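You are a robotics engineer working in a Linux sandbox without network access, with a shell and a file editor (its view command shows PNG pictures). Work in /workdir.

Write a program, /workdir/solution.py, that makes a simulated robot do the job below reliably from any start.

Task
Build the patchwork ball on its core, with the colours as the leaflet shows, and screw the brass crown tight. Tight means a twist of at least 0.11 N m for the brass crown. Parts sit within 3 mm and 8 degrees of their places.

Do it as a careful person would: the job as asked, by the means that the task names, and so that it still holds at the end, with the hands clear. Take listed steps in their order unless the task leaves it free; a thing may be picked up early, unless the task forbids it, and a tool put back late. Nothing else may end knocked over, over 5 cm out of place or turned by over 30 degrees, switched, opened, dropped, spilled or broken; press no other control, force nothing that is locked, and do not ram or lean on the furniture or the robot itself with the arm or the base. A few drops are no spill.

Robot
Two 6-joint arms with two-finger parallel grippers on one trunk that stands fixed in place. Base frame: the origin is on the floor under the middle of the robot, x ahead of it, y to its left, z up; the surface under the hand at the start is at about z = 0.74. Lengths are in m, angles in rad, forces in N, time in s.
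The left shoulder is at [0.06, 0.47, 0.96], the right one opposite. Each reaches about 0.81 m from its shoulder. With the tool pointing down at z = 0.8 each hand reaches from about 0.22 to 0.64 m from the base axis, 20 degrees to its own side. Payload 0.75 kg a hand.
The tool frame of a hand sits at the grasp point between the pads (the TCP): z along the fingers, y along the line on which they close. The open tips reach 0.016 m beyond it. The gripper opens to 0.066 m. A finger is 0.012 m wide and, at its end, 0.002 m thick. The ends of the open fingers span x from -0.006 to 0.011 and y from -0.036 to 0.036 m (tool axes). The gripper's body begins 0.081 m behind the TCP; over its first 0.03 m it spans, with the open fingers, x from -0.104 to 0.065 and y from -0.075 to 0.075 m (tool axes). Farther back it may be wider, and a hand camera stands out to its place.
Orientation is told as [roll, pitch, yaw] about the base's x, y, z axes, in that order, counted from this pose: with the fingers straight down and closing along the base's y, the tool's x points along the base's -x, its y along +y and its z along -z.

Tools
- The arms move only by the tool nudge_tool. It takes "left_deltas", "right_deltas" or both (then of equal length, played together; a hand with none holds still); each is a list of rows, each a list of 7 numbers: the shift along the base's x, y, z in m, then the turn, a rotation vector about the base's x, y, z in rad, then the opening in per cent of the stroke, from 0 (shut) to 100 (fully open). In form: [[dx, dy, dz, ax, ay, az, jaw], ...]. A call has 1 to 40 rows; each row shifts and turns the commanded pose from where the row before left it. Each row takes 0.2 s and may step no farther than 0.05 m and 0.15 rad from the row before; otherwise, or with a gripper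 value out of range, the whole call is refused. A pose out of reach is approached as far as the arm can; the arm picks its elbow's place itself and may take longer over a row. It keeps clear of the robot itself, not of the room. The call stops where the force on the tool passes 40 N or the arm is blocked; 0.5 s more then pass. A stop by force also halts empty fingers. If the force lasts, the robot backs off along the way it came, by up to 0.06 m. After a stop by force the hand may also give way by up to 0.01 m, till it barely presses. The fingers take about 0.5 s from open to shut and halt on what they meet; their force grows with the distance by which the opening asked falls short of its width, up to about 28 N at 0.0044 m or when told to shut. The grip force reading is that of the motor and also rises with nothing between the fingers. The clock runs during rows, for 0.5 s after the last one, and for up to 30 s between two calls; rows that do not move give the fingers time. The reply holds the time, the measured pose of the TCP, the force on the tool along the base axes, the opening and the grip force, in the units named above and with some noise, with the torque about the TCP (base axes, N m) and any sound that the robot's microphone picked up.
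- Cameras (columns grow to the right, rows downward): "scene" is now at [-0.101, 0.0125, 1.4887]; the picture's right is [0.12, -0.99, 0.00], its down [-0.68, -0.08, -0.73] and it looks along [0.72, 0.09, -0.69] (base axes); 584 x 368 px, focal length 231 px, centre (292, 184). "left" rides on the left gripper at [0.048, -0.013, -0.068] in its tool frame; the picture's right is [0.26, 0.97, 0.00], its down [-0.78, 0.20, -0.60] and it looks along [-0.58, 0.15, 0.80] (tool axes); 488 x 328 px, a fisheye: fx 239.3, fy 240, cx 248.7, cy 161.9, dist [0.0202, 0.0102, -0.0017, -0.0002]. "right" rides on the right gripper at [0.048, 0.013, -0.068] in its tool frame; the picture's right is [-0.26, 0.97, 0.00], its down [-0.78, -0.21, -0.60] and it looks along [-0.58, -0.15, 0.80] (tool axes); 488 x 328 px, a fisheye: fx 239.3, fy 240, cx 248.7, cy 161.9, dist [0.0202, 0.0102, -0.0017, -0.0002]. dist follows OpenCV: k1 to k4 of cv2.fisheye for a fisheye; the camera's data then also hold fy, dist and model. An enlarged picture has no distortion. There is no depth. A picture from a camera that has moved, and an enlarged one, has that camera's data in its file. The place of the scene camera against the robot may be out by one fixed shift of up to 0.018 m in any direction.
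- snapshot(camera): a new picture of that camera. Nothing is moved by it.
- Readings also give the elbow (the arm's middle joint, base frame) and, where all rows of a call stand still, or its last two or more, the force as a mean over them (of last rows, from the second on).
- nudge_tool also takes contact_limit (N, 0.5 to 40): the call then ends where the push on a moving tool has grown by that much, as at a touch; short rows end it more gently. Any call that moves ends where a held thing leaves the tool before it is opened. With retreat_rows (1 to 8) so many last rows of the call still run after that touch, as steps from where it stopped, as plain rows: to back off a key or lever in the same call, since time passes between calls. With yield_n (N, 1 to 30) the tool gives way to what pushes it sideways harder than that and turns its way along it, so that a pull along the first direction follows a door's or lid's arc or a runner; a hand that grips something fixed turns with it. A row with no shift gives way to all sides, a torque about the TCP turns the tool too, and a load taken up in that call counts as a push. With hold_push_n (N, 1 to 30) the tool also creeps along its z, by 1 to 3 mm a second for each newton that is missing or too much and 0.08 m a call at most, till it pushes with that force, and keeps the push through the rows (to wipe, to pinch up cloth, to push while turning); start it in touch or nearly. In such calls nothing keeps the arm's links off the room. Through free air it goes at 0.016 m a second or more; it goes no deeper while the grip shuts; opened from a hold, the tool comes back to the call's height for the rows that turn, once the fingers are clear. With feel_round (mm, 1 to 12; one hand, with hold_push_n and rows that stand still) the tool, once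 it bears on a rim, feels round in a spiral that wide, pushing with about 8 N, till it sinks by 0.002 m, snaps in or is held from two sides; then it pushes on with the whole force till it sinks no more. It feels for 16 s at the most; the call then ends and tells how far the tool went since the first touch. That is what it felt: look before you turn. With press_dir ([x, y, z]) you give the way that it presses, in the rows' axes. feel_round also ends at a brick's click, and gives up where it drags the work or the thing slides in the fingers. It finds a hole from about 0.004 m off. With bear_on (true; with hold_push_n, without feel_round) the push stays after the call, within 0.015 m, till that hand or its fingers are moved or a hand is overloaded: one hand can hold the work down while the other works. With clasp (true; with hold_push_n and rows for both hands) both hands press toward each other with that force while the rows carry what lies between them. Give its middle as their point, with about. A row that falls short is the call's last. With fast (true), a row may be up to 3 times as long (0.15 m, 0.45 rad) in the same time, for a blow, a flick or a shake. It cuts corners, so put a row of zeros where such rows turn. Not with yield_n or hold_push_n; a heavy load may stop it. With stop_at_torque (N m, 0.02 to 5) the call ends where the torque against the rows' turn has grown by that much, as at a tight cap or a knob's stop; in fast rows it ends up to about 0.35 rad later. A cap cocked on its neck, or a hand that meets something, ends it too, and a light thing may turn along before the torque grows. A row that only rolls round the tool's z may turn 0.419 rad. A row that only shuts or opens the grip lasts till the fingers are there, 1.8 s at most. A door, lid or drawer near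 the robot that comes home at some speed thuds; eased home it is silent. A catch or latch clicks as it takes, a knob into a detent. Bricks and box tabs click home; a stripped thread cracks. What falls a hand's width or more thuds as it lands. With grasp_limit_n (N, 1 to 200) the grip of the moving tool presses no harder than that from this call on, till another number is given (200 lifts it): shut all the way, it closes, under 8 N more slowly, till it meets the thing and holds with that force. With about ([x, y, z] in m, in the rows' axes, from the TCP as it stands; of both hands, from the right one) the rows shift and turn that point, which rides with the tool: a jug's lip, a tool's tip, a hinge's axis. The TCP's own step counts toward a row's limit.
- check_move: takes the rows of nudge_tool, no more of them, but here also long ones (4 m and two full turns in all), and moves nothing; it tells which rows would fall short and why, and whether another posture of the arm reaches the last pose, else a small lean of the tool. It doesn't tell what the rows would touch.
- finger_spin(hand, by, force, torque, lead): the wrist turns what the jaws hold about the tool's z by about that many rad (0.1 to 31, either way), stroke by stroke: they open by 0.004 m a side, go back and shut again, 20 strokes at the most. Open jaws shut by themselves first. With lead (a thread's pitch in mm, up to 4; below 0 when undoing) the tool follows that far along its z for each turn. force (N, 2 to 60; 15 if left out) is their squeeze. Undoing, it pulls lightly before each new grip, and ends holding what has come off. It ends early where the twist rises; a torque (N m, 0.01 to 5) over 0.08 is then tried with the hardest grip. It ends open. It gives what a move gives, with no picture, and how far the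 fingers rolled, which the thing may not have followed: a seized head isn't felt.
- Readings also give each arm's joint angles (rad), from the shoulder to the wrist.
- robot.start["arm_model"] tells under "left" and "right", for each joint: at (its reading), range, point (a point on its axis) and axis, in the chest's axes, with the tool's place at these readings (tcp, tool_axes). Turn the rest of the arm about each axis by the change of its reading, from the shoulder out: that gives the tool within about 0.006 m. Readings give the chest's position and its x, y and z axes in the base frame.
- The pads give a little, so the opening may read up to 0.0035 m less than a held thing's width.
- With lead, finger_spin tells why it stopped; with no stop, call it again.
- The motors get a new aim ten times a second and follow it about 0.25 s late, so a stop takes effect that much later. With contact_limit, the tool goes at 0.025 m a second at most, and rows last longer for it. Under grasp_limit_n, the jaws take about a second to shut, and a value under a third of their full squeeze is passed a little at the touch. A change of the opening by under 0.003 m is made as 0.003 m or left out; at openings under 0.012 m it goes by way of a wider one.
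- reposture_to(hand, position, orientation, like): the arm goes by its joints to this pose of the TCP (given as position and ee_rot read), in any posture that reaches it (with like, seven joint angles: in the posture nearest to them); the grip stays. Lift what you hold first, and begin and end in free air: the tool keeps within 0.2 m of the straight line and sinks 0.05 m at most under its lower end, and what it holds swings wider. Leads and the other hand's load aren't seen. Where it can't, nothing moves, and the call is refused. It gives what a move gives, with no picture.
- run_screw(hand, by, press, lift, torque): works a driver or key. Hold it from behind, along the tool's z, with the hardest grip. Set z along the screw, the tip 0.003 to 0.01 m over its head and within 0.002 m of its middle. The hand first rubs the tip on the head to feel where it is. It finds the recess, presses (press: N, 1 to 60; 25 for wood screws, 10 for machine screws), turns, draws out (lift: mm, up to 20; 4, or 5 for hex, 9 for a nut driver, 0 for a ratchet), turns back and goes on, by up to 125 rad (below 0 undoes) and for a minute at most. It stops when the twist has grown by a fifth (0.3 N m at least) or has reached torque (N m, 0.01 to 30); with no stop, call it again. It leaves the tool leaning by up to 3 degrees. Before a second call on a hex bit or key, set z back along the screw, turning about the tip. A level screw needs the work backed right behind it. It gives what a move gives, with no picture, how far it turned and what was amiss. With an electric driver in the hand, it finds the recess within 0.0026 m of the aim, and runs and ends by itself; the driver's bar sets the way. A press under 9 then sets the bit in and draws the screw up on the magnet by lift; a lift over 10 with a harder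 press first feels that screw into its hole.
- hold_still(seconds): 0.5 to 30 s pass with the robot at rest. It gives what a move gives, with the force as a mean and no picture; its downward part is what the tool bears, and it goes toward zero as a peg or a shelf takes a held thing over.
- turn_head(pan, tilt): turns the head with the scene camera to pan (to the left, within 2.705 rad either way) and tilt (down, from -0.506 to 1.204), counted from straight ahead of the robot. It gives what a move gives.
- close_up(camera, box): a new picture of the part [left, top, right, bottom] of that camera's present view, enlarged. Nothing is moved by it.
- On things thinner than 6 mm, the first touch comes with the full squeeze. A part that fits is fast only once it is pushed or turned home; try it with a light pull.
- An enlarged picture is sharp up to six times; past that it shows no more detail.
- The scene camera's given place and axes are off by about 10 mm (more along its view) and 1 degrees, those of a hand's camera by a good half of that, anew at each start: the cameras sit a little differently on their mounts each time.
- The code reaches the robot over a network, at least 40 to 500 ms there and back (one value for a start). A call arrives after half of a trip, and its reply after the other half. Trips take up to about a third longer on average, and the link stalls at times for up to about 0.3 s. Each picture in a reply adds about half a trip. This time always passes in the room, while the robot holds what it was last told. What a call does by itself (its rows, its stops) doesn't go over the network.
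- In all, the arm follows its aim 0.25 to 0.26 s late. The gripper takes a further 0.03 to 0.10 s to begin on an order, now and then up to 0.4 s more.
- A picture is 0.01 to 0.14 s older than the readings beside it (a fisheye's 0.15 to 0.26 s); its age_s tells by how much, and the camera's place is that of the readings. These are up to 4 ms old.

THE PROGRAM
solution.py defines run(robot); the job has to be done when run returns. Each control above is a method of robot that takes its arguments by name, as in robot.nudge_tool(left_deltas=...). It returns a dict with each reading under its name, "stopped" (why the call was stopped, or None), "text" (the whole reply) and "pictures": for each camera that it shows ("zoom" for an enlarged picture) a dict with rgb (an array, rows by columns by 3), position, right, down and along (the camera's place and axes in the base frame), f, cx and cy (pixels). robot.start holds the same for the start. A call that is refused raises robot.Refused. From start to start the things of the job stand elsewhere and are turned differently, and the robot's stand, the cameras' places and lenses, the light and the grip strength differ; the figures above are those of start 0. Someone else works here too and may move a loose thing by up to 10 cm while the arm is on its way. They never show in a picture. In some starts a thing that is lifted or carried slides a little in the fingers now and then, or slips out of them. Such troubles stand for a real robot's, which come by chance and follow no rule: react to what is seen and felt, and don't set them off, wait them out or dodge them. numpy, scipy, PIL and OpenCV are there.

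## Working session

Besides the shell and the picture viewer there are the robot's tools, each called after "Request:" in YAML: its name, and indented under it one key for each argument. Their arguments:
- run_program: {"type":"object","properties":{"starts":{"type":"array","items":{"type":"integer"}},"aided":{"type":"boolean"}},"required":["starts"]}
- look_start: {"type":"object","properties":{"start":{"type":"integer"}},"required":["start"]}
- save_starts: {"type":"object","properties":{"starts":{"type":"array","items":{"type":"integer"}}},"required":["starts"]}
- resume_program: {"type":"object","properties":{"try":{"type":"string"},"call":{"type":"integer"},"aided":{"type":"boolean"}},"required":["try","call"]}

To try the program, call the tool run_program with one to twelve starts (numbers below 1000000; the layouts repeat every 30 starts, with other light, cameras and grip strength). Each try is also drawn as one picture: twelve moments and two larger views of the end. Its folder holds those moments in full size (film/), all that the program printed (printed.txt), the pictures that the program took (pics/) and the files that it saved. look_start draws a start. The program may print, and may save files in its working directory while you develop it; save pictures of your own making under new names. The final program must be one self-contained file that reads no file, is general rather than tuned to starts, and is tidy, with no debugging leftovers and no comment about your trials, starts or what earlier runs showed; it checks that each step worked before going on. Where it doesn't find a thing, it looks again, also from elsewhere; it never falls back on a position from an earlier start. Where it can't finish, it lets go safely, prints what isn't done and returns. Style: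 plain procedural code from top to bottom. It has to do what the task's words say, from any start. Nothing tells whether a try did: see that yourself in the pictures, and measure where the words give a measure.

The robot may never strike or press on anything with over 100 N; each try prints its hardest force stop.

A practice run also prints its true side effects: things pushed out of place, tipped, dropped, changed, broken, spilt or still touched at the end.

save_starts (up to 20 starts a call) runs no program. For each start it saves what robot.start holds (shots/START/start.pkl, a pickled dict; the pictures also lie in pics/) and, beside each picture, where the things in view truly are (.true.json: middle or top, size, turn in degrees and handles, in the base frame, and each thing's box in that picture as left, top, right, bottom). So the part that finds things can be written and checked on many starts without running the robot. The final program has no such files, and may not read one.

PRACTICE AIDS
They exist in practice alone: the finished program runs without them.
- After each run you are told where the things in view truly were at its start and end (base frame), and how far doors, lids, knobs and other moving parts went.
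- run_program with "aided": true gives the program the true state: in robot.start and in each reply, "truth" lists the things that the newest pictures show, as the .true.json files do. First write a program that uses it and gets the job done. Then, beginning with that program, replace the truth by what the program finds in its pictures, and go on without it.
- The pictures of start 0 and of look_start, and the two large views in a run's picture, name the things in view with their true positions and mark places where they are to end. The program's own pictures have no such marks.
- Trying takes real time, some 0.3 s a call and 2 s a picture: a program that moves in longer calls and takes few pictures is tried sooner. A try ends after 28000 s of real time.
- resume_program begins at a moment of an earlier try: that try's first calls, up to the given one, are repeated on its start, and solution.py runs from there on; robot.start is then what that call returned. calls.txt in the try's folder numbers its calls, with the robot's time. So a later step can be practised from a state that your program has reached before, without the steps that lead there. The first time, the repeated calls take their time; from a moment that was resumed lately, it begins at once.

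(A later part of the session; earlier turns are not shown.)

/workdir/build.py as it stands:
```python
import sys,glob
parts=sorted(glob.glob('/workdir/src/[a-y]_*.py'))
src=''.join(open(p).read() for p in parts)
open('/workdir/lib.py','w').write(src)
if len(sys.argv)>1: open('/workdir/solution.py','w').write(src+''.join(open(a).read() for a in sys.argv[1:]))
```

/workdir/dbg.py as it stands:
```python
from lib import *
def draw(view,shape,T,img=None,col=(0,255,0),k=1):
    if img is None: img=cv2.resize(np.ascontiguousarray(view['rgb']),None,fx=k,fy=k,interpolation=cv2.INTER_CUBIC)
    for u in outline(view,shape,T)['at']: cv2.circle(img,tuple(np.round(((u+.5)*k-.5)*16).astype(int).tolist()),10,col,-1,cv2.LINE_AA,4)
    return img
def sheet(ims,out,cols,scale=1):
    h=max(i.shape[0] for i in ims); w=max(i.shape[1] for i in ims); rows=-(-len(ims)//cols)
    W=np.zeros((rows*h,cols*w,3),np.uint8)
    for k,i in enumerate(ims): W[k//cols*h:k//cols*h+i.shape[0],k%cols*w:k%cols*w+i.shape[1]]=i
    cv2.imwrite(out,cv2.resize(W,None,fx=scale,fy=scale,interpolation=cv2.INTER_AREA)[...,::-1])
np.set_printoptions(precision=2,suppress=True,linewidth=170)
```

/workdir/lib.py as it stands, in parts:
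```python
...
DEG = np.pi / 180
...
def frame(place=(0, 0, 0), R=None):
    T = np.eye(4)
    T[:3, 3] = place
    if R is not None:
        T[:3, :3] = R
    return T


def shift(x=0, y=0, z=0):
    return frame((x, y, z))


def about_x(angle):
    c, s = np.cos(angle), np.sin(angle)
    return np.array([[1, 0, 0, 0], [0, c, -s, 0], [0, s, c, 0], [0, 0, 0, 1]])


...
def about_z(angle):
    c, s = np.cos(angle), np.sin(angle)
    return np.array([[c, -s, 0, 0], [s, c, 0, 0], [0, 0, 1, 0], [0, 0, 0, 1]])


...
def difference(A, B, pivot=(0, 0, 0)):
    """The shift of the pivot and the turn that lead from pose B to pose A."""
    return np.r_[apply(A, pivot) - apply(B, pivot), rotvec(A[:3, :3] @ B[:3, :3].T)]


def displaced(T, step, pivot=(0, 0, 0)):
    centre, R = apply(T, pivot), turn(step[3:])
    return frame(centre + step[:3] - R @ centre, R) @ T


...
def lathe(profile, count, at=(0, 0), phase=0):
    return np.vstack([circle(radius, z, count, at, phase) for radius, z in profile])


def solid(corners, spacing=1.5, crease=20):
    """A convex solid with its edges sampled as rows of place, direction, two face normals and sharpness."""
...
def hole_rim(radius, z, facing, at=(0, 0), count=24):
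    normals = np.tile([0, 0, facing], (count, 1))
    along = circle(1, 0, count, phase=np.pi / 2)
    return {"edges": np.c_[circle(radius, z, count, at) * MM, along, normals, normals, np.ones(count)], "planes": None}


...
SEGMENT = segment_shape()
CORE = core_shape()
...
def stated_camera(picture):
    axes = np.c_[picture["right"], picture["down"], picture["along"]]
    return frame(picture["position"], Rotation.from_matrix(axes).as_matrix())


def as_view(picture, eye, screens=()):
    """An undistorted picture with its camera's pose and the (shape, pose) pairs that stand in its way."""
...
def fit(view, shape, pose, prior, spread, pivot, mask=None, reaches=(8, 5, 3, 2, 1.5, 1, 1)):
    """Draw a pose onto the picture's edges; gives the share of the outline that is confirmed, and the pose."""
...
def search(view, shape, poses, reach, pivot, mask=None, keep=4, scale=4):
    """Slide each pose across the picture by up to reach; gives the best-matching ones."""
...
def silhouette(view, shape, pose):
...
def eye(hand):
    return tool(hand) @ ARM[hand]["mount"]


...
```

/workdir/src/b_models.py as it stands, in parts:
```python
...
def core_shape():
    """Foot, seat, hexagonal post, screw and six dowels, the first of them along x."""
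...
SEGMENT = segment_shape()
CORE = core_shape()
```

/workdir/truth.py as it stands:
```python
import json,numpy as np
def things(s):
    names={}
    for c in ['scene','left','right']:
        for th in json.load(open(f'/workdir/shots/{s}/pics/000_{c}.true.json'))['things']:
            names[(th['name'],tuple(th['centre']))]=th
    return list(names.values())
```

View /workdir/pics/a.png

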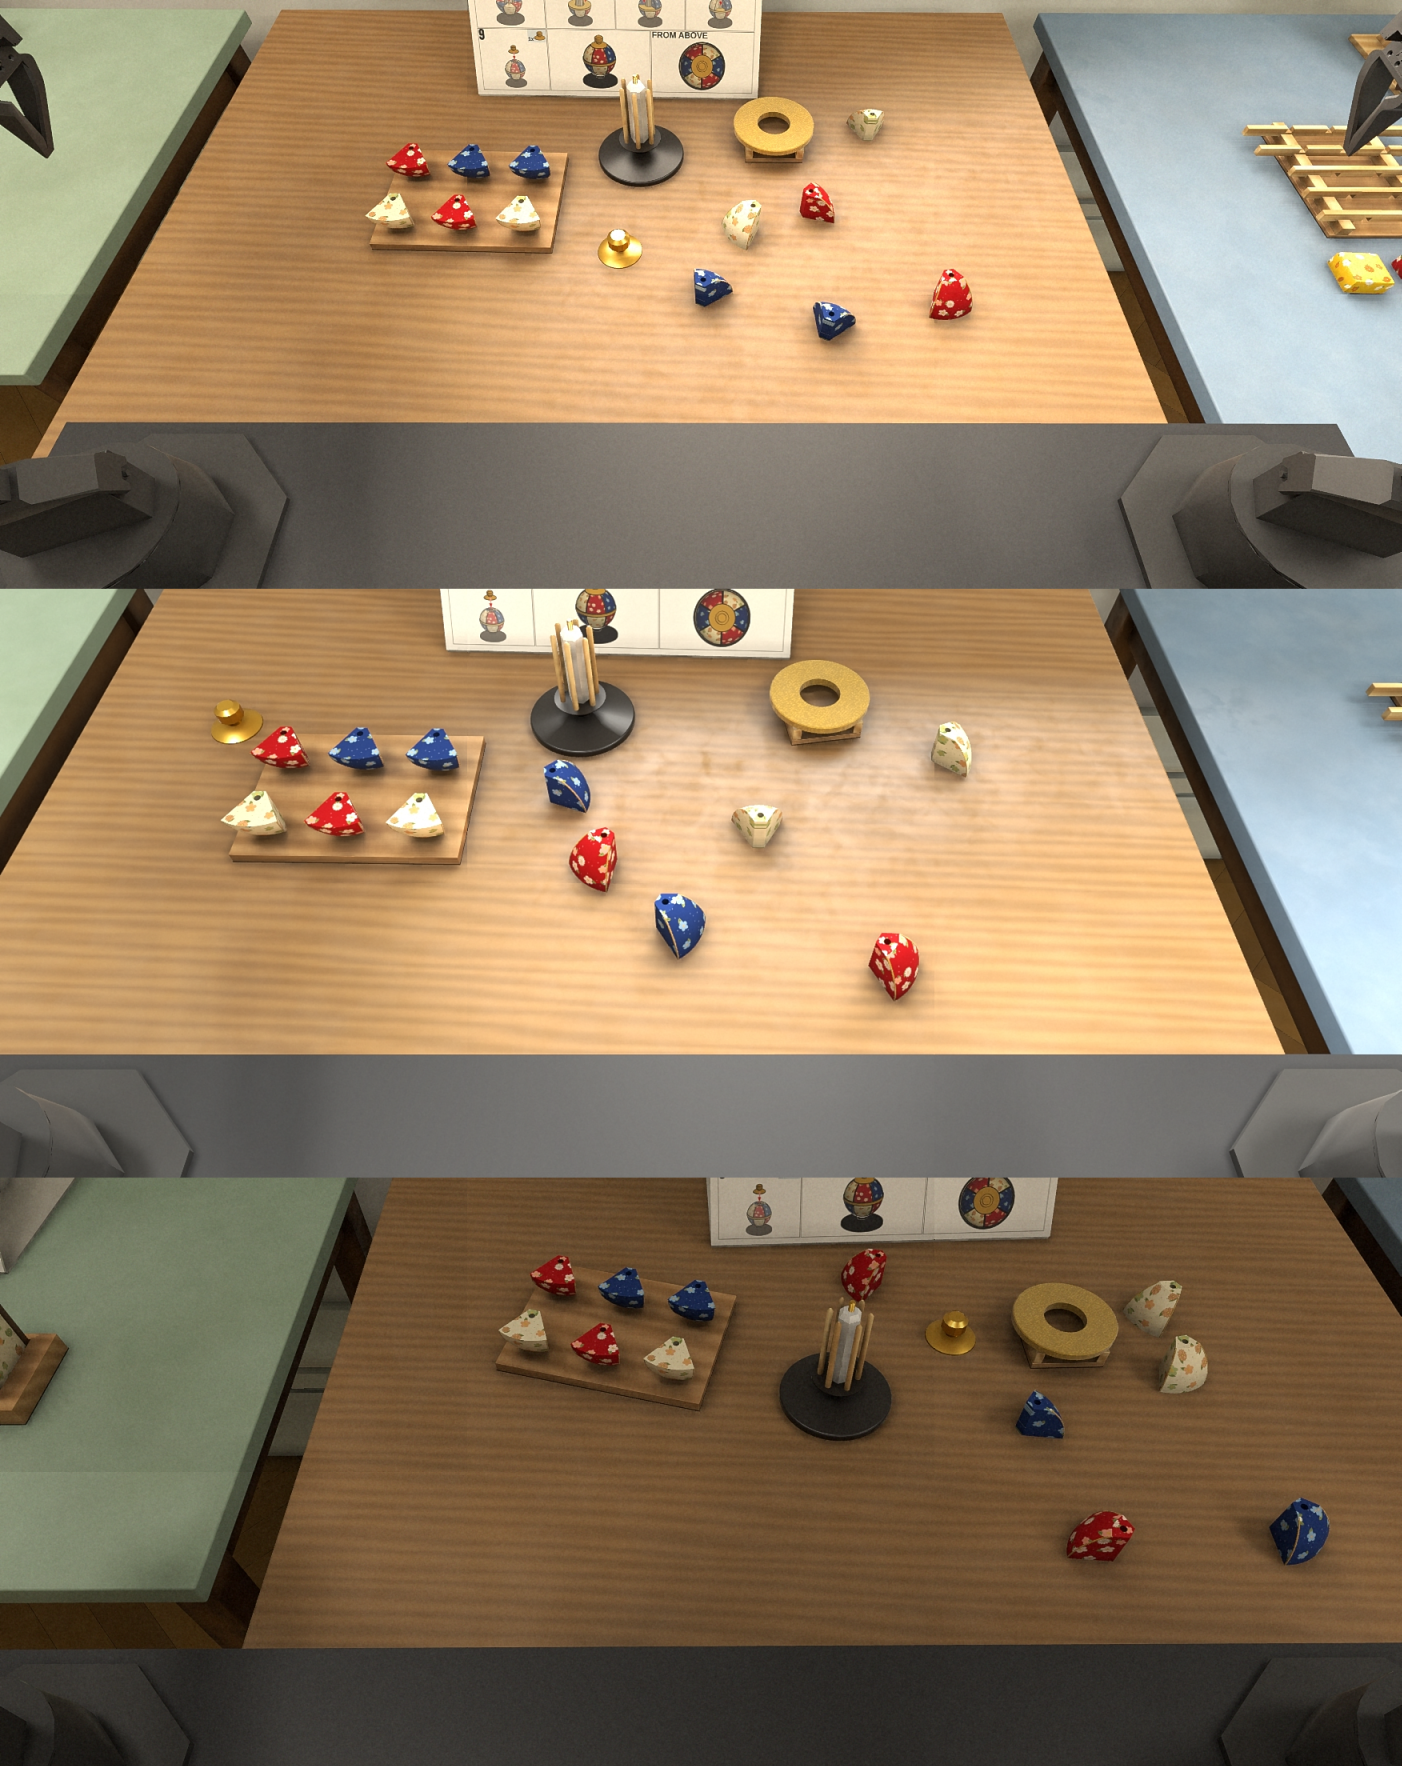

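View /workdir/pics/b.png

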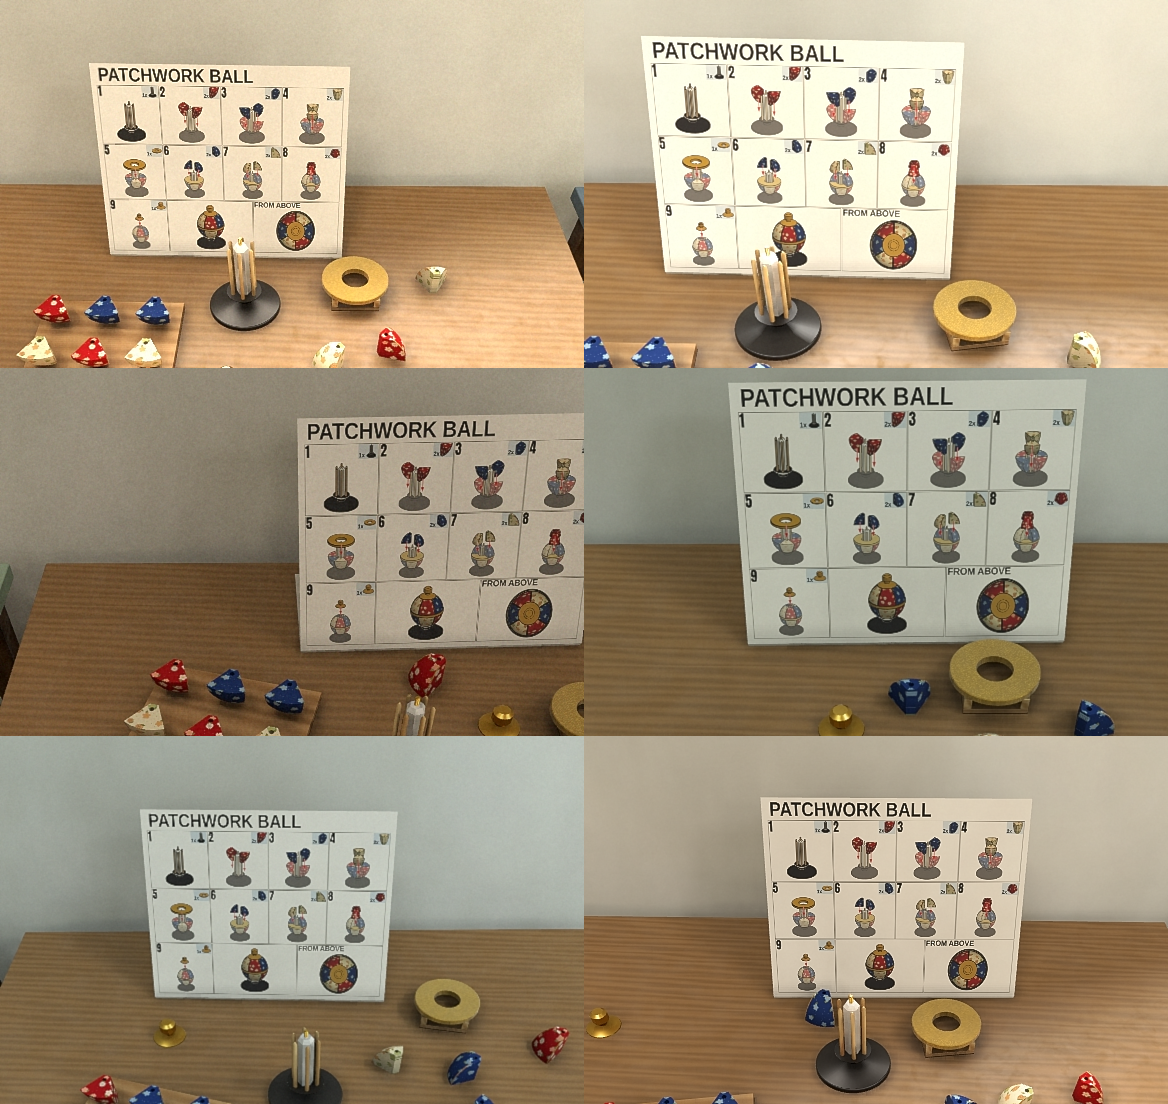

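```bash
cd /workdir; cat > s2.py <<'E'
from dbg import *; import pickle
L=pickle.load(open('runs/007_start10/log.pkl','rb'))
for i,e in enumerate(L):
    print(i,e[0],[ (type(x).__name__, list(x.keys()) if isinstance(x,dict) else '') for x in e[1:]] if i<2 else '')
from truth import things
for t in things(10): print(t)
E
python3 s2.py | cut -c1-260
```

```text
0 mv [('dict', ['h', 'qc', 'q', 'qr', 'F', 'T'])]
1 mv [('dict', ['h', 'qc', 'q', 'qr', 'F', 'T'])]
2 mv 
3 full seg 
4 seg 
5 mv 
6 full seg 
7 seg 
8 mv 
9 full seg 
10 seg 
11 mv 
12 full seg 
13 seg 
14 mv 
15 full seg 
16 seg 
17 mv 
18 full seg 
19 seg 
20 mv 
21 full seg 
22 seg 
23 mv 
24 full seg 
25 seg 
26 mv 
27 full seg 
28 seg 
29 mv 
30 full seg 
31 seg 
32 mv 
33 full seg 
34 seg 
35 mv 
36 full seg 
37 seg 
38 mv 
39 full seg 
40 seg 
41 mv 
42 full seg 
43 seg 
44 mv 
45 full seg 
46 seg 
47 mv 
48 full seg 
49 seg 
50 mv 
51 mv 
52 full ring 
53 ring 
54 mv 
55 full ring 
56 ring 
57 mv 
58 full crown 
59 crown 
60 mv 
61 full crown 
62 crown 
63 mv 
64 sweep 
65 sweep 
66 sweep 
67 sweep 
68 sweep 
69 sweep 
70 sweep 
71 sweep 
72 sweep 
73 sweep 
74 sweep 
75 sweep 
76 sweep 
77 sweep 
78 sweep 
79 sweep 
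80 sweep 
81 sweep 
82 sweep 
83 sweep 
84 sweep 
85 sweep 
86 sweep 
87 sweep 
88 sweep 
89 sweep 
90 mv 
91 mv 
92 sweep 
93 sweep 
94 sweep 
95 sweep 
96 sweep 
97 sweep 
98 sweep 
99 sweep 
100 sweep 
101 sweep 
102 sweep 
103 sweep 
104 sweep 
105 sweep 
106 sweep 
107 sweep 
108 sweep 
109 sweep 
110 sweep 
111 sweep 
112 sweep 
113 sweep 
114 sweep 
115 sweep 
116 sweep 
117 sweep 
118 mv 
{'name': 'ball core stand', 'centre': [0.408, 0.047, 0.81], 'size': [0.12, 0.12, 0.14], 'yaw': 4.0, 'tilt': 0, 'foot_top_z': [0.74, 0.88], 'box': [289, 31, 386, 117]}
{'name': 'red ball segment', 'centre': [0.457, 0.287, 0.773], 'size': [0.044, 0.054, 0.042], 'yaw': -179.0, 'tilt': 178, 'foot_top_z': [0.751, 0.795], 'box': [446, 72, 485, 109]}
{'name': 'blue ball segment', 'centre': [0.549, 0.209, 0.773], 'size': [0.044, 0.054, 0.042], 'yaw': -179.0, 'tilt': 178, 'foot_top_z': [0.751, 0.795]}
{'name': 'cream ball segment', 'centre': [0.456, 0.367, 0.773], 'size': [0.044, 0.054, 0.042], 'yaw': -179.0, 'tilt': 178, 'foot_top_z': [0.751, 0.795], 'box': [474, 65, 510, 103]}
{'name': 'red ball segment', 'centre': [0.546, 0.369, 0.773], 'size': [0.044, 0.054, 0.042], 'yaw': -179.0, 'tilt': 178, 'foot_top_z': [0.751, 0.795]}
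{'name': 'blue ball segment', 'centre': [0.547, 0.289, 0.773], 'size': [0.044, 0.054, 0.042], 'yaw': -179.0, 'tilt': 178, 'foot_top_z': [0.751, 0.795]}
{'name': 'cream ball segment', 'centre': [0.459, 0.207, 0.773], 'size': [0.044, 0.054, 0.042], 'yaw': -179.0, 'tilt': 178, 'foot_top_z': [0.751, 0.795], 'box': [413, 81, 453, 117]}
{'name': 'blue ball segment', 'centre': [0.708, -0.146, 0.761], 'size': [0.044, 0.054, 0.042], 'yaw': 18.0, 'tilt': 0, 'foot_top_z': [0.74, 0.782], 'box': [247, 225, 270, 248]}
{'name': 'cream ball segment', 'centre': [0.524, -0.361, 0.761], 'size': [0.044, 0.054, 0.042], 'yaw': -33.0, 'tilt': 0, 'foot_top_z': [0.74, 0.782]}
{'name': 'red ball segment', 'centre': [0.341, -0.255, 0.761], 'size': [0.044, 0.054, 0.042], 'yaw': 86.0, 'tilt': 0, 'foot_top_z': [0.74, 0.782], 'box': [99, 71, 142, 114]}
{'name': 'blue ball segment', 'centre': [0.286, -0.073, 0.761], 'size': [0.044, 0.054, 0.042], 'yaw': 93.0, 'tilt': 0, 'foot_top_z': [0.74, 0.782], 'box': [203, -11, 244, 28]}
{'name': 'cream ball segment', 'centre': [0.664, -0.263, 0.761], 'size': [0.044, 0.054, 0.042], 'yaw': -174.0, 'tilt': 0, 'foot_top_z': [0.74, 0.782], 'box': [184, 221, 208, 250]}
{'name': 'red ball segment', 'centre': [0.352, -0.147, 0.761], 'size': [0.044, 0.054, 0.042], 'yaw': -71.0, 'tilt': 0, 'foot_top_z': [0.74, 0.782], 'box': [167, 61, 205, 97]}
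{'name': 'gold braid ring', 'centre': [0.595, -0.151, 0.768], 'size': [0.113, 0.113, 0.009], 'yaw': -95.0, 'tilt': 0, 'foot_top_z': [0.764, 0.773], 'box': [206, 182, 269, 229]}
{'name': 'brass crown', 'centre': [0.599, -0.004, 0.756], 'size': [0.057, 0.057, 0.032], 'yaw': 56.0, 'tilt': 0, 'foot_top_z': [0.74, 0.772], 'box': [298, 168, 328, 197]}
{'name': 'ring rest', 'centre': [0.595, -0.151, 0.752], 'size': [0.08, 0.09, 0.024], 'yaw': -95.0, 'tilt': 0, 'foot_top_z': [0.74, 0.764], 'box': [210, 176, 256, 215]}
```

```bash
cd /workdir; cat > s2.py <<'E'
from dbg import *; import pickle
L=pickle.load(open('runs/007_start10/log.pkl','rb'))
print({k:(v if not hasattr(v,'shape') else v.shape) for k,v in L[53][1].items()} if isinstance(L[53][1],dict) else L[53][1])
print(len(L[53]))
ims=[]
for i in (53,56,59,62):
    p=L[i][1]; p=p.get('p',p); ims.append(p['rgb'])
sheet(ims,'pics/a.png',4,1)
E
python3 s2.py | cut -c1-600
```

```text
{'stopped': None, '2.35 times; it has an f, cx and cy of its own': '', 'truth': [{'name': 'ball core stand', 'centre': [0.408, 0.047, 0.81], 'size': [0.12, 0.12, 0.14], 'yaw': 4.0, 'tilt': 0, 'foot_top_z': [0.74, 0.88]}, {'name': 'red ball segment', 'centre': [0.457, 0.287, 0.773], 'size': [0.044, 0.054, 0.042], 'yaw': -179.0, 'tilt': 178, 'foot_top_z': [0.751, 0.795]}, {'name': 'blue ball segment', 'centre': [0.549, 0.209, 0.773], 'size': [0.044, 0.054, 0.042], 'yaw': -179.0, 'tilt': 178, 'foot_top_z': [0.751, 0.795]}, {'name': 'cream ball segment', 'centre': [0.456, 0.367, 0.773], 'size': [0
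        [123,  94,  62],
        [123,  93,  61],
        ...,
        [135, 105,  69],
        [136, 105,  69],
        [136, 104,  68]],

       [[121,  91,  60],
        [123,  94,  62],
        [122,  93,  61],
        ...,
        [138, 106,  70],
        [138, 106,  70],
        [138, 106,  70]],

       [[120,  90,  60],
        [121,  92,  61],
        [120,  91,  59],
        ...,
        [140, 109,  72],
        [140, 108,  72],
        [139, 107,  71]],

       ...,

       [[ 19,  16,  14],
        [ 19,  16,  14],
        [ 19,  17,  14],
        ...,
        [ 32,  32,  29],
        [ 32,  30,  27],
        [ 31,  31,  28]],

       [[ 20,  18,  15],
        [ 19,  17,  14],
        [ 18,  16,  13],
        ...,
        [ 32,  31,  28],
        [ 32,  31,  28],
        [ 32,  31,  28]],

       [[ 19,  17,  15],
        [ 18,  17,  13],
        [ 17,  16,  12],
        ...,
        [ 33,  31,  29],
        [ 33,  31,  29],
        [ 31,  30,  28]]], shape=(488, 488, 3), dtype=uint8)}}, 'rd': {'stopped': None, 'text': "time: 70.1\nleft_position: [0.2988, 0.3014, 1.0029]\nleft_ee_rot: [-0.001, 0.005, 0.0]\nleft_wrist_force: [0.9, -0.2, -0.6]\nleft_torque: [-0.01, 0.01, -0.02]\nleft_gripper_width: 0.066\nleft_gripper_force: 0.1\nleft_joint angles: [0.611, -0.197, 0.0, 1.979, 0.005, 1.361, 0.611]\nleft_elbow: [0.06, 0.4699, 1.2662]\nright_position: [0.5269, -0.1768, 0.8875]\nright_ee_rot: [0.02, -0.156, 0.52]\nright_wrist_force: [-12.3, -8.7, 0.0]\nright_torque: [-0.06, 0.1, -0.05]\nright_gripper_width: 0.066\nright
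2Traceback (most recent call last):
  File "/workdir/s2.py", line 7, in <module>
    p=L[i][1]; p=p.get('p',p); ims.append(p['rgb'])
                                          ~^^^^^^^
KeyError: 'rgb'
```

```bash
cd /workdir; cat > s2.py <<'E'
from dbg import *; import pickle
L=pickle.load(open('runs/007_start10/log.pkl','rb'))
ims=[]
for i in (53,56,59,62):
    p=L[i][1]['pictures']['zoom']; ims.append(p['rgb'])
sheet(ims,'pics/a.png',4,1)
E
python3 s2.py | cut -c1-600
```

```text
(no output)
```

View /workdir/pics/a.png

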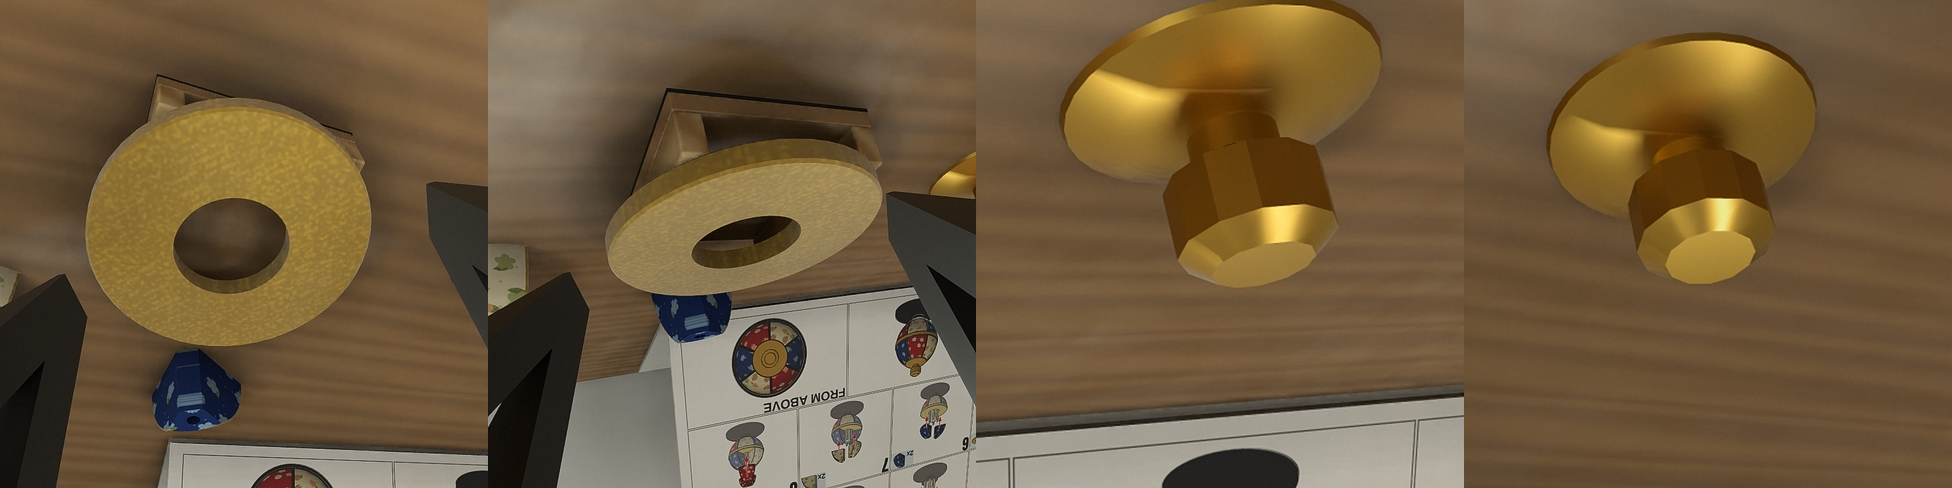

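```bash
cd /workdir; cat > s2.py <<'E'
from dbg import *; import pickle
from scipy.optimize import minimize
L=pickle.load(open('runs/007_start10/log.pkl','rb'))
def ring(p): 
    ro,ri,b,bz=p
    return [solid(lathe([(ro-b,0),(ro,bz),(ro,9-bz),(ro-b,9)],72),3,crease=60), hole_rim(ri,9,1,count=48)]
def crown(p):
    rf,hf,rc,hc,rk,z0,z1,rt,zt=p
    return [solid(lathe([(rf,0),(rf,hf),(rc,hc)],48),2,crease=45), solid(lathe([(rk,z0),(rk,z1),(rt,zt)],12),crease=25)]
ims=[]
V={}
for i in (53,56,59,62):
    p=L[i][1]['pictures']['zoom']; v=as_view(p,stated_camera(p))
    if i<58: sh=ring([56.5,23.25,1,1]); T=shift(.595,-.151,.764); pv=(0,0,.005); ys=[0]
    else: sh=crown([28.5,2,7.3,7,12.3,15,25.3,8,32]); T=shift(.599,-.004,.74); pv=(0,0,.015); ys=np.arange(0,30,5)*DEG
    cs=search(v,sh,[displaced(T@about_z(y),np.r_[v['eye'][:3,2]*d,0,0,0],pv) for y in ys for d in(-.015,0,.015)],.03,pv,keep=6)
    sc,T2=max((fit(v,sh,c,c,[.02]*3+[.1]*3,pv) for c in cs),key=score_of); print(sc,difference(T2,T,pv)*1e3)
    V[i]=(v,T2,pv)
def sc(mk,p,idx):
    sh=mk(p); return np.mean([fit(V[i][0],sh,V[i][1],V[i][1],[.02]*3+[.1]*3,V[i][2],reaches=(3,2,1.5,1,1))[0] for i in idx])
for mk,p,idx,free in ((ring,[56.5,23.25,1,1],(53,56),[1,2,3]),(crown,[28.5,2,7.3,7,12.3,15,25.3,8,32],(59,62),[1,4,5,6,7,8])):
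    p=np.array(p,float)
    for it in range(2):
        for k in free:
            c=[(sc(mk,p+d*np.eye(len(p))[k],idx),d) for d in np.array([-.9,-.6,-.3,0,.3,.6,.9])/(1+it)]
            p[k]+=max(c)[1]
        print(p,max(c)[0])
    for i in idx:
        v,T,pv=V[i]; s,T=fit(v,mk(p),T,T,[.02]*3+[.1]*3,pv); ims.append(draw(v,mk(p),T)); print(s)
sheet(ims,'pics/a.png',4,1)
E
python3 s2.py | cut -c1-600
```

```text
0.7986886015885502 [  0.2   -5.42 -12.81 -56.65   6.24   3.54]
0.7946079419298429 [  0.46   8.08 -14.34 -51.68  18.62  10.78]
0.5578038332615926 [  0.18   7.55 -15.88 -58.23  32.14 466.58]
0.5926488128345502 [  2.64   0.96 -18.29 -54.98  23.59 449.62]
[56.5  23.25  1.3   1.  ] 0.7965688944926722
[56.5  23.25  1.3   1.  ] 0.7965688944926722
0.7912350196288346
0.796478427876621
[28.5  2.   7.3  7.  12.6 15.6 26.2  8.3 32. ] 0.6076325723576468
[28.5  2.   7.3  7.  12.6 15.6 25.9  8.3 32. ] 0.6089138883487888
0.5949189111089505
0.6215349079015166
```

View /workdir/pics/a.png

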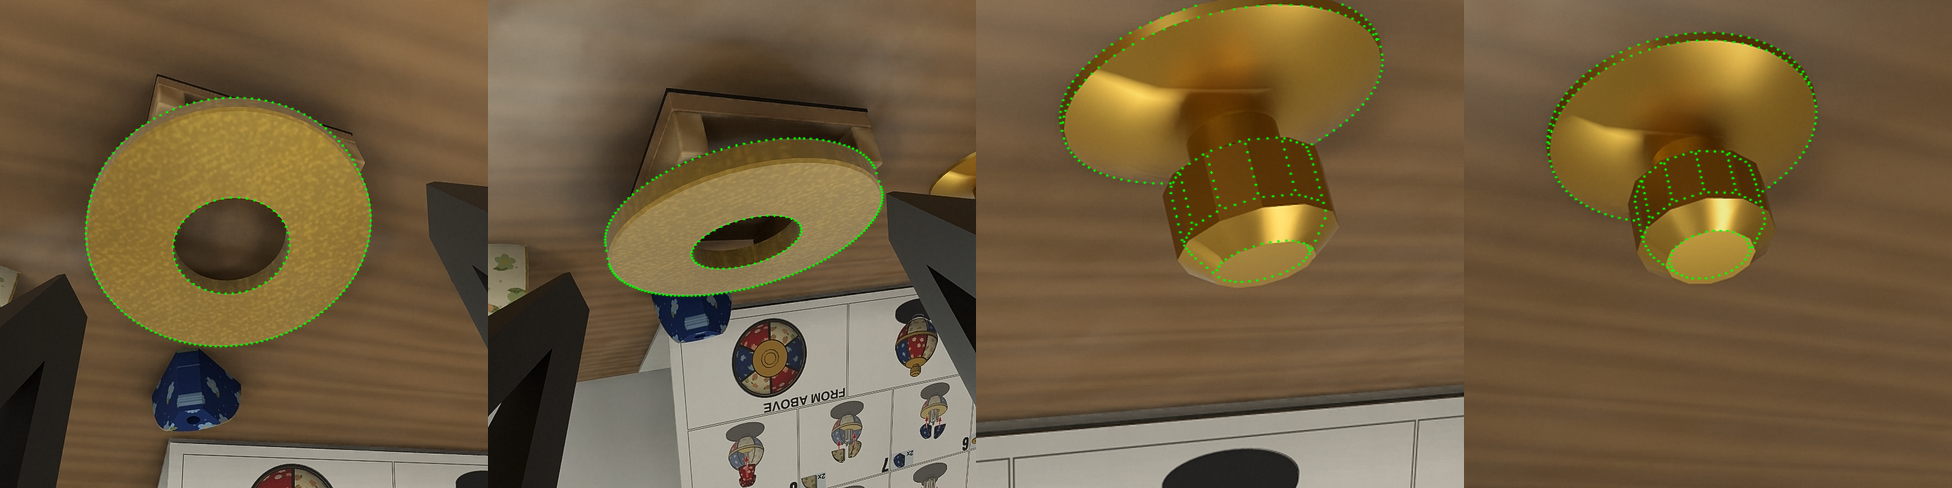

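```bash
cd /workdir; cat >> s2.py <<'E'
best=[]
for rk in (12.5,13,13.5):
  for z0 in (15,16):
    for z1 in (27,28,29):
      for rt in (8,8.5):
        p=[28.5,2,7.3,7,rk,z0,z1,rt,32]; sh=crown(p)
        r=[max((fit(V[i][0],sh,V[i][1]@about_z(y),V[i][1]@about_z(y),[.02]*3+[.1]*3,V[i][2]) for y in(0,15*DEG)),key=score_of) for i in (59,62)]
        best.append((r[0][0]+r[1][0],p,r))
best.sort(key=score_of,reverse=True)
for b in best[:5]: print(b[:2])
_,p,r=best[0]
sheet([draw(V[i][0],crown(p),T) for i,(s,T) in zip((59,62),r)],'pics/a.png',4,1)
E
python3 s2.py | tail -5
```

```text
(np.float64(1.2923186297520968), [28.5, 2, 7.3, 7, 13.5, 16, 28, 8.5, 32])
(np.float64(1.2863243225781886), [28.5, 2, 7.3, 7, 13.5, 16, 28, 8, 32])
(np.float64(1.2465944487913316), [28.5, 2, 7.3, 7, 13.5, 15, 28, 8.5, 32])
(np.float64(1.2418989909040534), [28.5, 2, 7.3, 7, 13.5, 16, 27, 8.5, 32])
(np.float64(1.239218145379138), [28.5, 2, 7.3, 7, 13.5, 15, 28, 8, 32])
```

View /workdir/pics/a.png

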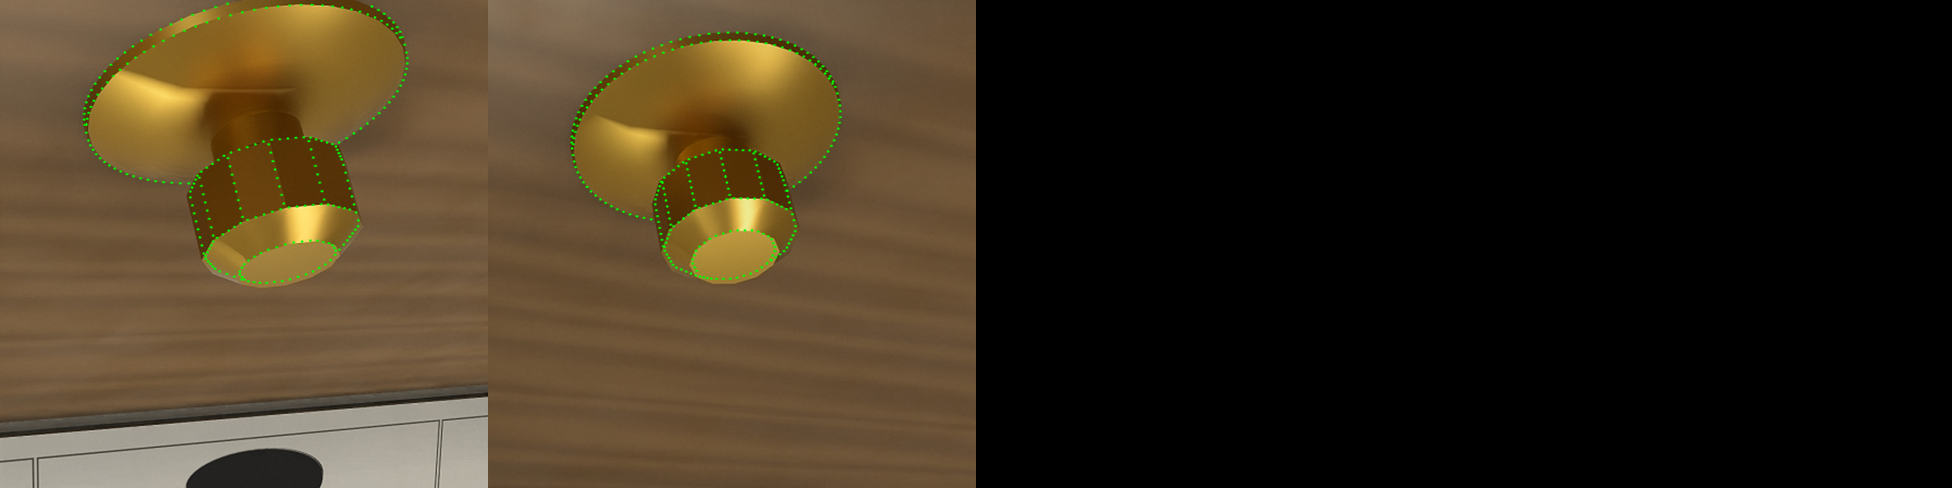

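```bash
cd /workdir; python3 - <<'E'
s=open('s2.py').read()
s=s.replace("for rk in (12.5,13,13.5)","for rk in (13.75,14,14.3)").replace("for z0 in (15,16)","for z0 in (16,16.5,17)").replace("for z1 in (27,28,29)","for z1 in (28,28.5)").replace("for rt in (8,8.5)","for rt in (8.4,9)").replace("for it in range(2)","for it in range(0)")
open('s2.py','w').write(s)
E
python3 s2.py | tail -5
```

```text
(np.float64(1.4375431476967537), [28.5, 2, 7.3, 7, 14, 16, 28, 9, 32])
(np.float64(1.4066780995971242), [28.5, 2, 7.3, 7, 13.75, 16, 28, 9, 32])
(np.float64(1.3975008448340414), [28.5, 2, 7.3, 7, 14, 16.5, 28, 9, 32])
(np.float64(1.3879721262609976), [28.5, 2, 7.3, 7, 14, 16.5, 28.5, 8.4, 32])
(np.float64(1.3871040372303147), [28.5, 2, 7.3, 7, 14, 16.5, 28.5, 9, 32])
```

```bash
cd /workdir; python3 - <<'E'
s=open('src/b_models.py').read()
s=s.replace('''CORE = core_shape()
''','''CORE = core_shape()
RING = [solid(lathe([(55.2, 0), (56.5, 1), (56.5, 8), (55.2, 9)], 72), 3, 60), hole_rim(23.25, 9, 1, count=48)]
CROWN = [solid(lathe([(28.5, 0), (28.5, 2), (7.3, 7)], 48), 2, 45), solid(lathe([(14, 16), (14, 28), (9, 32)], 12), crease=35)]
''')
open('src/b_models.py','w').write(s)
E
python3 build.py; cat > s3.py <<'E'
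from truth import *; import pickle,json
np.set_printoptions(precision=3,suppress=True,linewidth=170)
from collections import defaultdict
D=defaultdict(list); F=[]
for s in range(30):
    for t in things(s):
        k=t['name'].split()[-1]+('L' if t['tilt']>90 else '')
        D[k].append(t['centre'])
    j=json.load(open(f'shots/{s}/pics/000_scene.json')); F.append([j['f'],*j['position']])
for k,v in D.items(): print(k,len(v),np.min(v,0),np.max(v,0))
print(np.min(F,0),np.max(F,0))
E
python3 s3.py
```

```text
stand 30 [ 0.408 -0.155  0.81 ] [0.724 0.316 0.81 ]
segmentL 180 [0.332 0.007 0.773] [0.653 0.463 0.773]
segment 180 [ 0.238 -0.575  0.761] [0.778 0.148 0.761]
ring 30 [ 0.556 -0.401  0.768] [ 0.756 -0.076  0.768]
crown 30 [ 0.281 -0.282  0.756] [0.738 0.536 0.756]
board 22 [0.409 0.109 0.757] [0.551 0.374 0.757]
rest 6 [ 0.573 -0.255  0.752] [ 0.67  -0.076  0.752]
panel 2 [0.53  0.735 0.815] [0.53  0.835 0.815]
[218.9    -0.124  -0.035   1.462] [303.5    -0.097   0.018   1.494]
```

View /workdir/pics/lay.png

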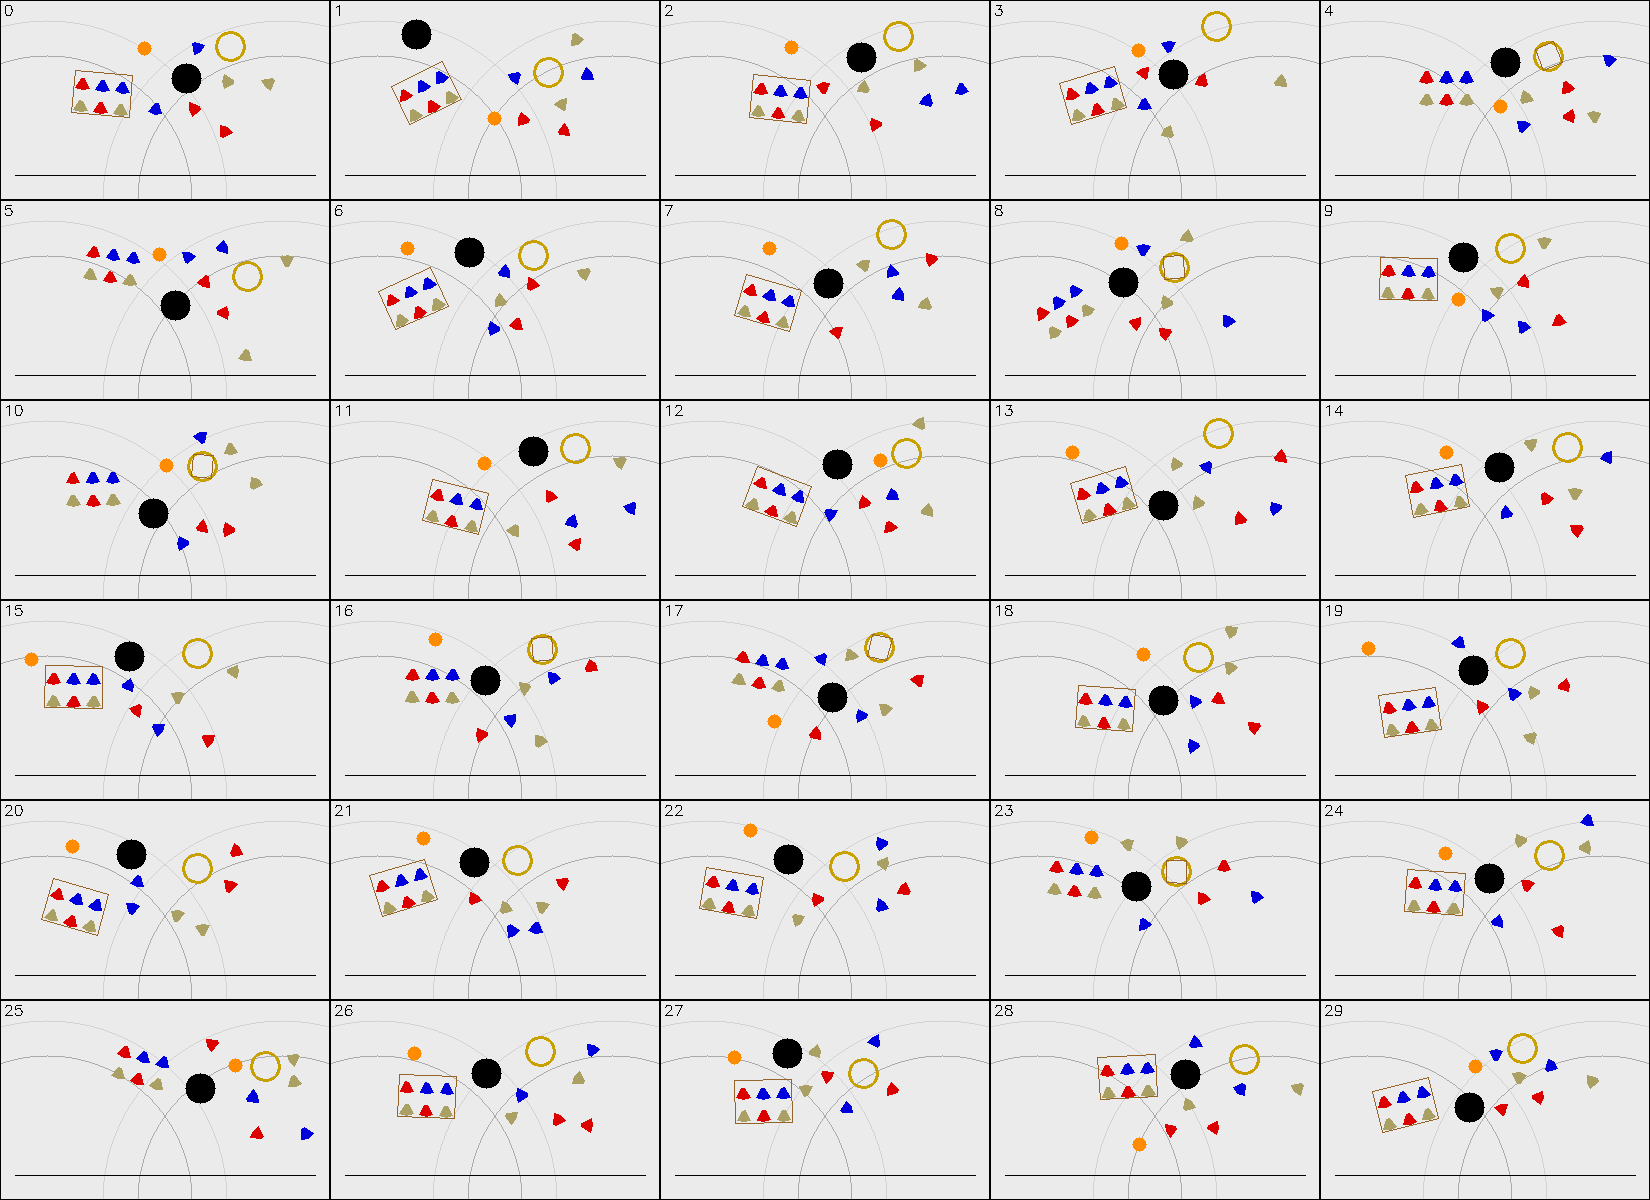

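```bash
cd /workdir; cat > s1.py <<'E'
from dbg import *; import pickle
def load(s):
    tiles,leaf,tr=pickle.load(open(f'runs/017_start{s}/survey.pkl','rb'))
    p=dict(tiles[0][0]); p['rgb']=np.vstack([np.hstack([p['rgb'] for p in r]) for r in tiles]); return as_view(p,stated_camera(p)),tr
if __name__=='__main__':
  import matplotlib; 
E
python3 -c "import matplotlib; print(matplotlib.__version__)"; cat > s4.py <<'E'
from s1 import *
ims=[]
for s in (9,15,25,29,7,19):
    v,tr=load(s)
    logs=cv2.GaussianBlur(np.log(v['rgb'].astype(np.float32)+6),(0,0),1.2)
    a=logs[...,0]-logs[...,1]; b=logs[...,1]-logs[...,2]; l=logs[...,1]
    w=(slice(150,500,3),slice(350,1400,3)); a0,b0,l0=np.median(a[w]),np.median(b[w]),np.median(l[w]); print(s,a0,b0,l0)
    im=np.full((500,500,3),255,np.uint8)
    def pl(m,col):
        x=np.clip(((a[m]-a0)*200+200).astype(int),0,499); y=np.clip((250-(b[m]-b0)*200).astype(int),0,499); im[y,x]=col
    allm=np.zeros(a.shape,bool); allm[w]=1
    ms=[]
    for t in tr:
        k=t['name'].split()[-1]; c=np.array(t['centre'])
        if k=='segment':
            T=frame(c)@about_z(t['yaw']*DEG); T=(T@about_x(np.pi) if t['tilt']>90 else T)@shift(-.0333,0,-.021); sh=SEGMENT; col={'red':(255,0,0),'blue':(0,0,255),'cream':(0,190,0)}[t['name'].split()[0]]
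        elif k=='ring': T=frame(c-[0,0,.0045]); sh=RING; col=(220,200,0)
        elif k=='crown': T=frame(c-[0,0,.016]); sh=CROWN; col=(255,0,255)
        elif k=='stand': T=frame(c-[0,0,.07])@about_z(t['yaw']*DEG); sh=CORE; col=(0,200,200)
        else: continue
        pv=(.03,0,.02) if sh is SEGMENT else (0,0,.02)
        T=search(v,sh,[T],.04,pv,keep=1,scale=2)[0]; sc,T=fit(v,sh,T,T,[.01]*3+[.03]*3,pv,reaches=(3,2,1,1))
        m=silhouette(v,sh,T); allm&=cv2.dilate(m,np.ones((9,9)))==0; ms.append((cv2.erode(m,np.ones((7,7)))>0,col,k,sc))
    for m,col,k,sc in ms:
        if k!='stand': pl(m,col)
        else: print('  core l',np.percentile(l[m]-l0,[10,50,90]))
    pl(allm,(0,0,0)); print('  ',[round(m[3],2) for m in ms]); ims.append(im)
sheet(ims,'pics/a.png',3,1)
E
python3 s4.py
```

```text
9 0.2420659 0.34100056 5.2356215
  core l [-1.16 -0.49 -0.15]
   [np.float64(0.74), np.float64(0.78), np.float64(0.76), np.float64(0.77), np.float64(0.78), np.float64(0.77), np.float64(0.78), np.float64(0.73), np.float64(0.73), np.float64(0.74), np.float64(0.73), np.float64(0.73), np.float64(0.76), np.float64(0.8), np.float64(0.79)]
15 0.20504427 0.29243279 5.2822146
  core l [-1.28 -0.76 -0.09]
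   [np.float64(0.72), np.float64(0.76), np.float64(0.76), np.float64(0.74), np.float64(0.76), np.float64(0.76), np.float64(0.74), np.float64(0.76), np.float64(0.74), np.float64(0.76), np.float64(0.74), np.float64(0.7), np.float64(0.72), np.float64(0.78), np.float64(0.77)]
25 0.29837012 0.44056702 4.4486933
  core l [-1.12 -0.82  0.15]
   [np.float64(0.76), np.float64(0.77), np.float64(0.77), np.float64(0.78), np.float64(0.78), np.float64(0.76), np.float64(0.78), np.float64(0.76), np.float64(0.76), np.float64(0.73), np.float64(0.73), np.float64(0.74), np.float64(0.76), np.float64(0.8), np.float64(0.79)]
29 0.1950624 0.33869147 4.63616
  core l [-0.94 -0.62  0.05]
   [np.float64(0.73), np.float64(0.77), np.float64(0.77), np.float64(0.77), np.float64(0.77), np.float64(0.77), np.float64(0.76), np.float64(0.72), np.float64(0.7), np.float64(0.75), np.float64(0.75), np.float64(0.75), np.float64(0.7), np.float64(0.78), np.float64(0.78)]
7 0.1984508 0.35581994 4.646657
  core l [-1.04 -0.77  0.17]
   [np.float64(0.73), np.float64(0.76), np.float64(0.75), np.float64(0.76), np.float64(0.76), np.float64(0.77), np.float64(0.76), np.float64(0.73), np.float64(0.75), np.float64(0.73), np.float64(0.73), np.float64(0.75), np.float64(0.75), np.float64(0.78), np.float64(0.78)]
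19 0.24453807 0.34052348 4.9619846
  core l [-1.2  -0.71  0.01]
   [np.float64(0.75), np.float64(0.78), np.float64(0.77), np.float64(0.78), np.float64(0.78), np.float64(0.77), np.float64(0.78), np.float64(0.7), np.float64(0.74), np.float64(0.76), np.float64(0.75), np.float64(0.76), np.float64(0.75), np.float64(0.81), np.float64(0.79)]Traceback (most recent call last):
  File "<string>", line 1, in <module>
    import matplotlib; print(matplotlib.__version__)
    ^^^^^^^^^^^^^^^^^
ModuleNotFoundError: No module named 'matplotlib'
```

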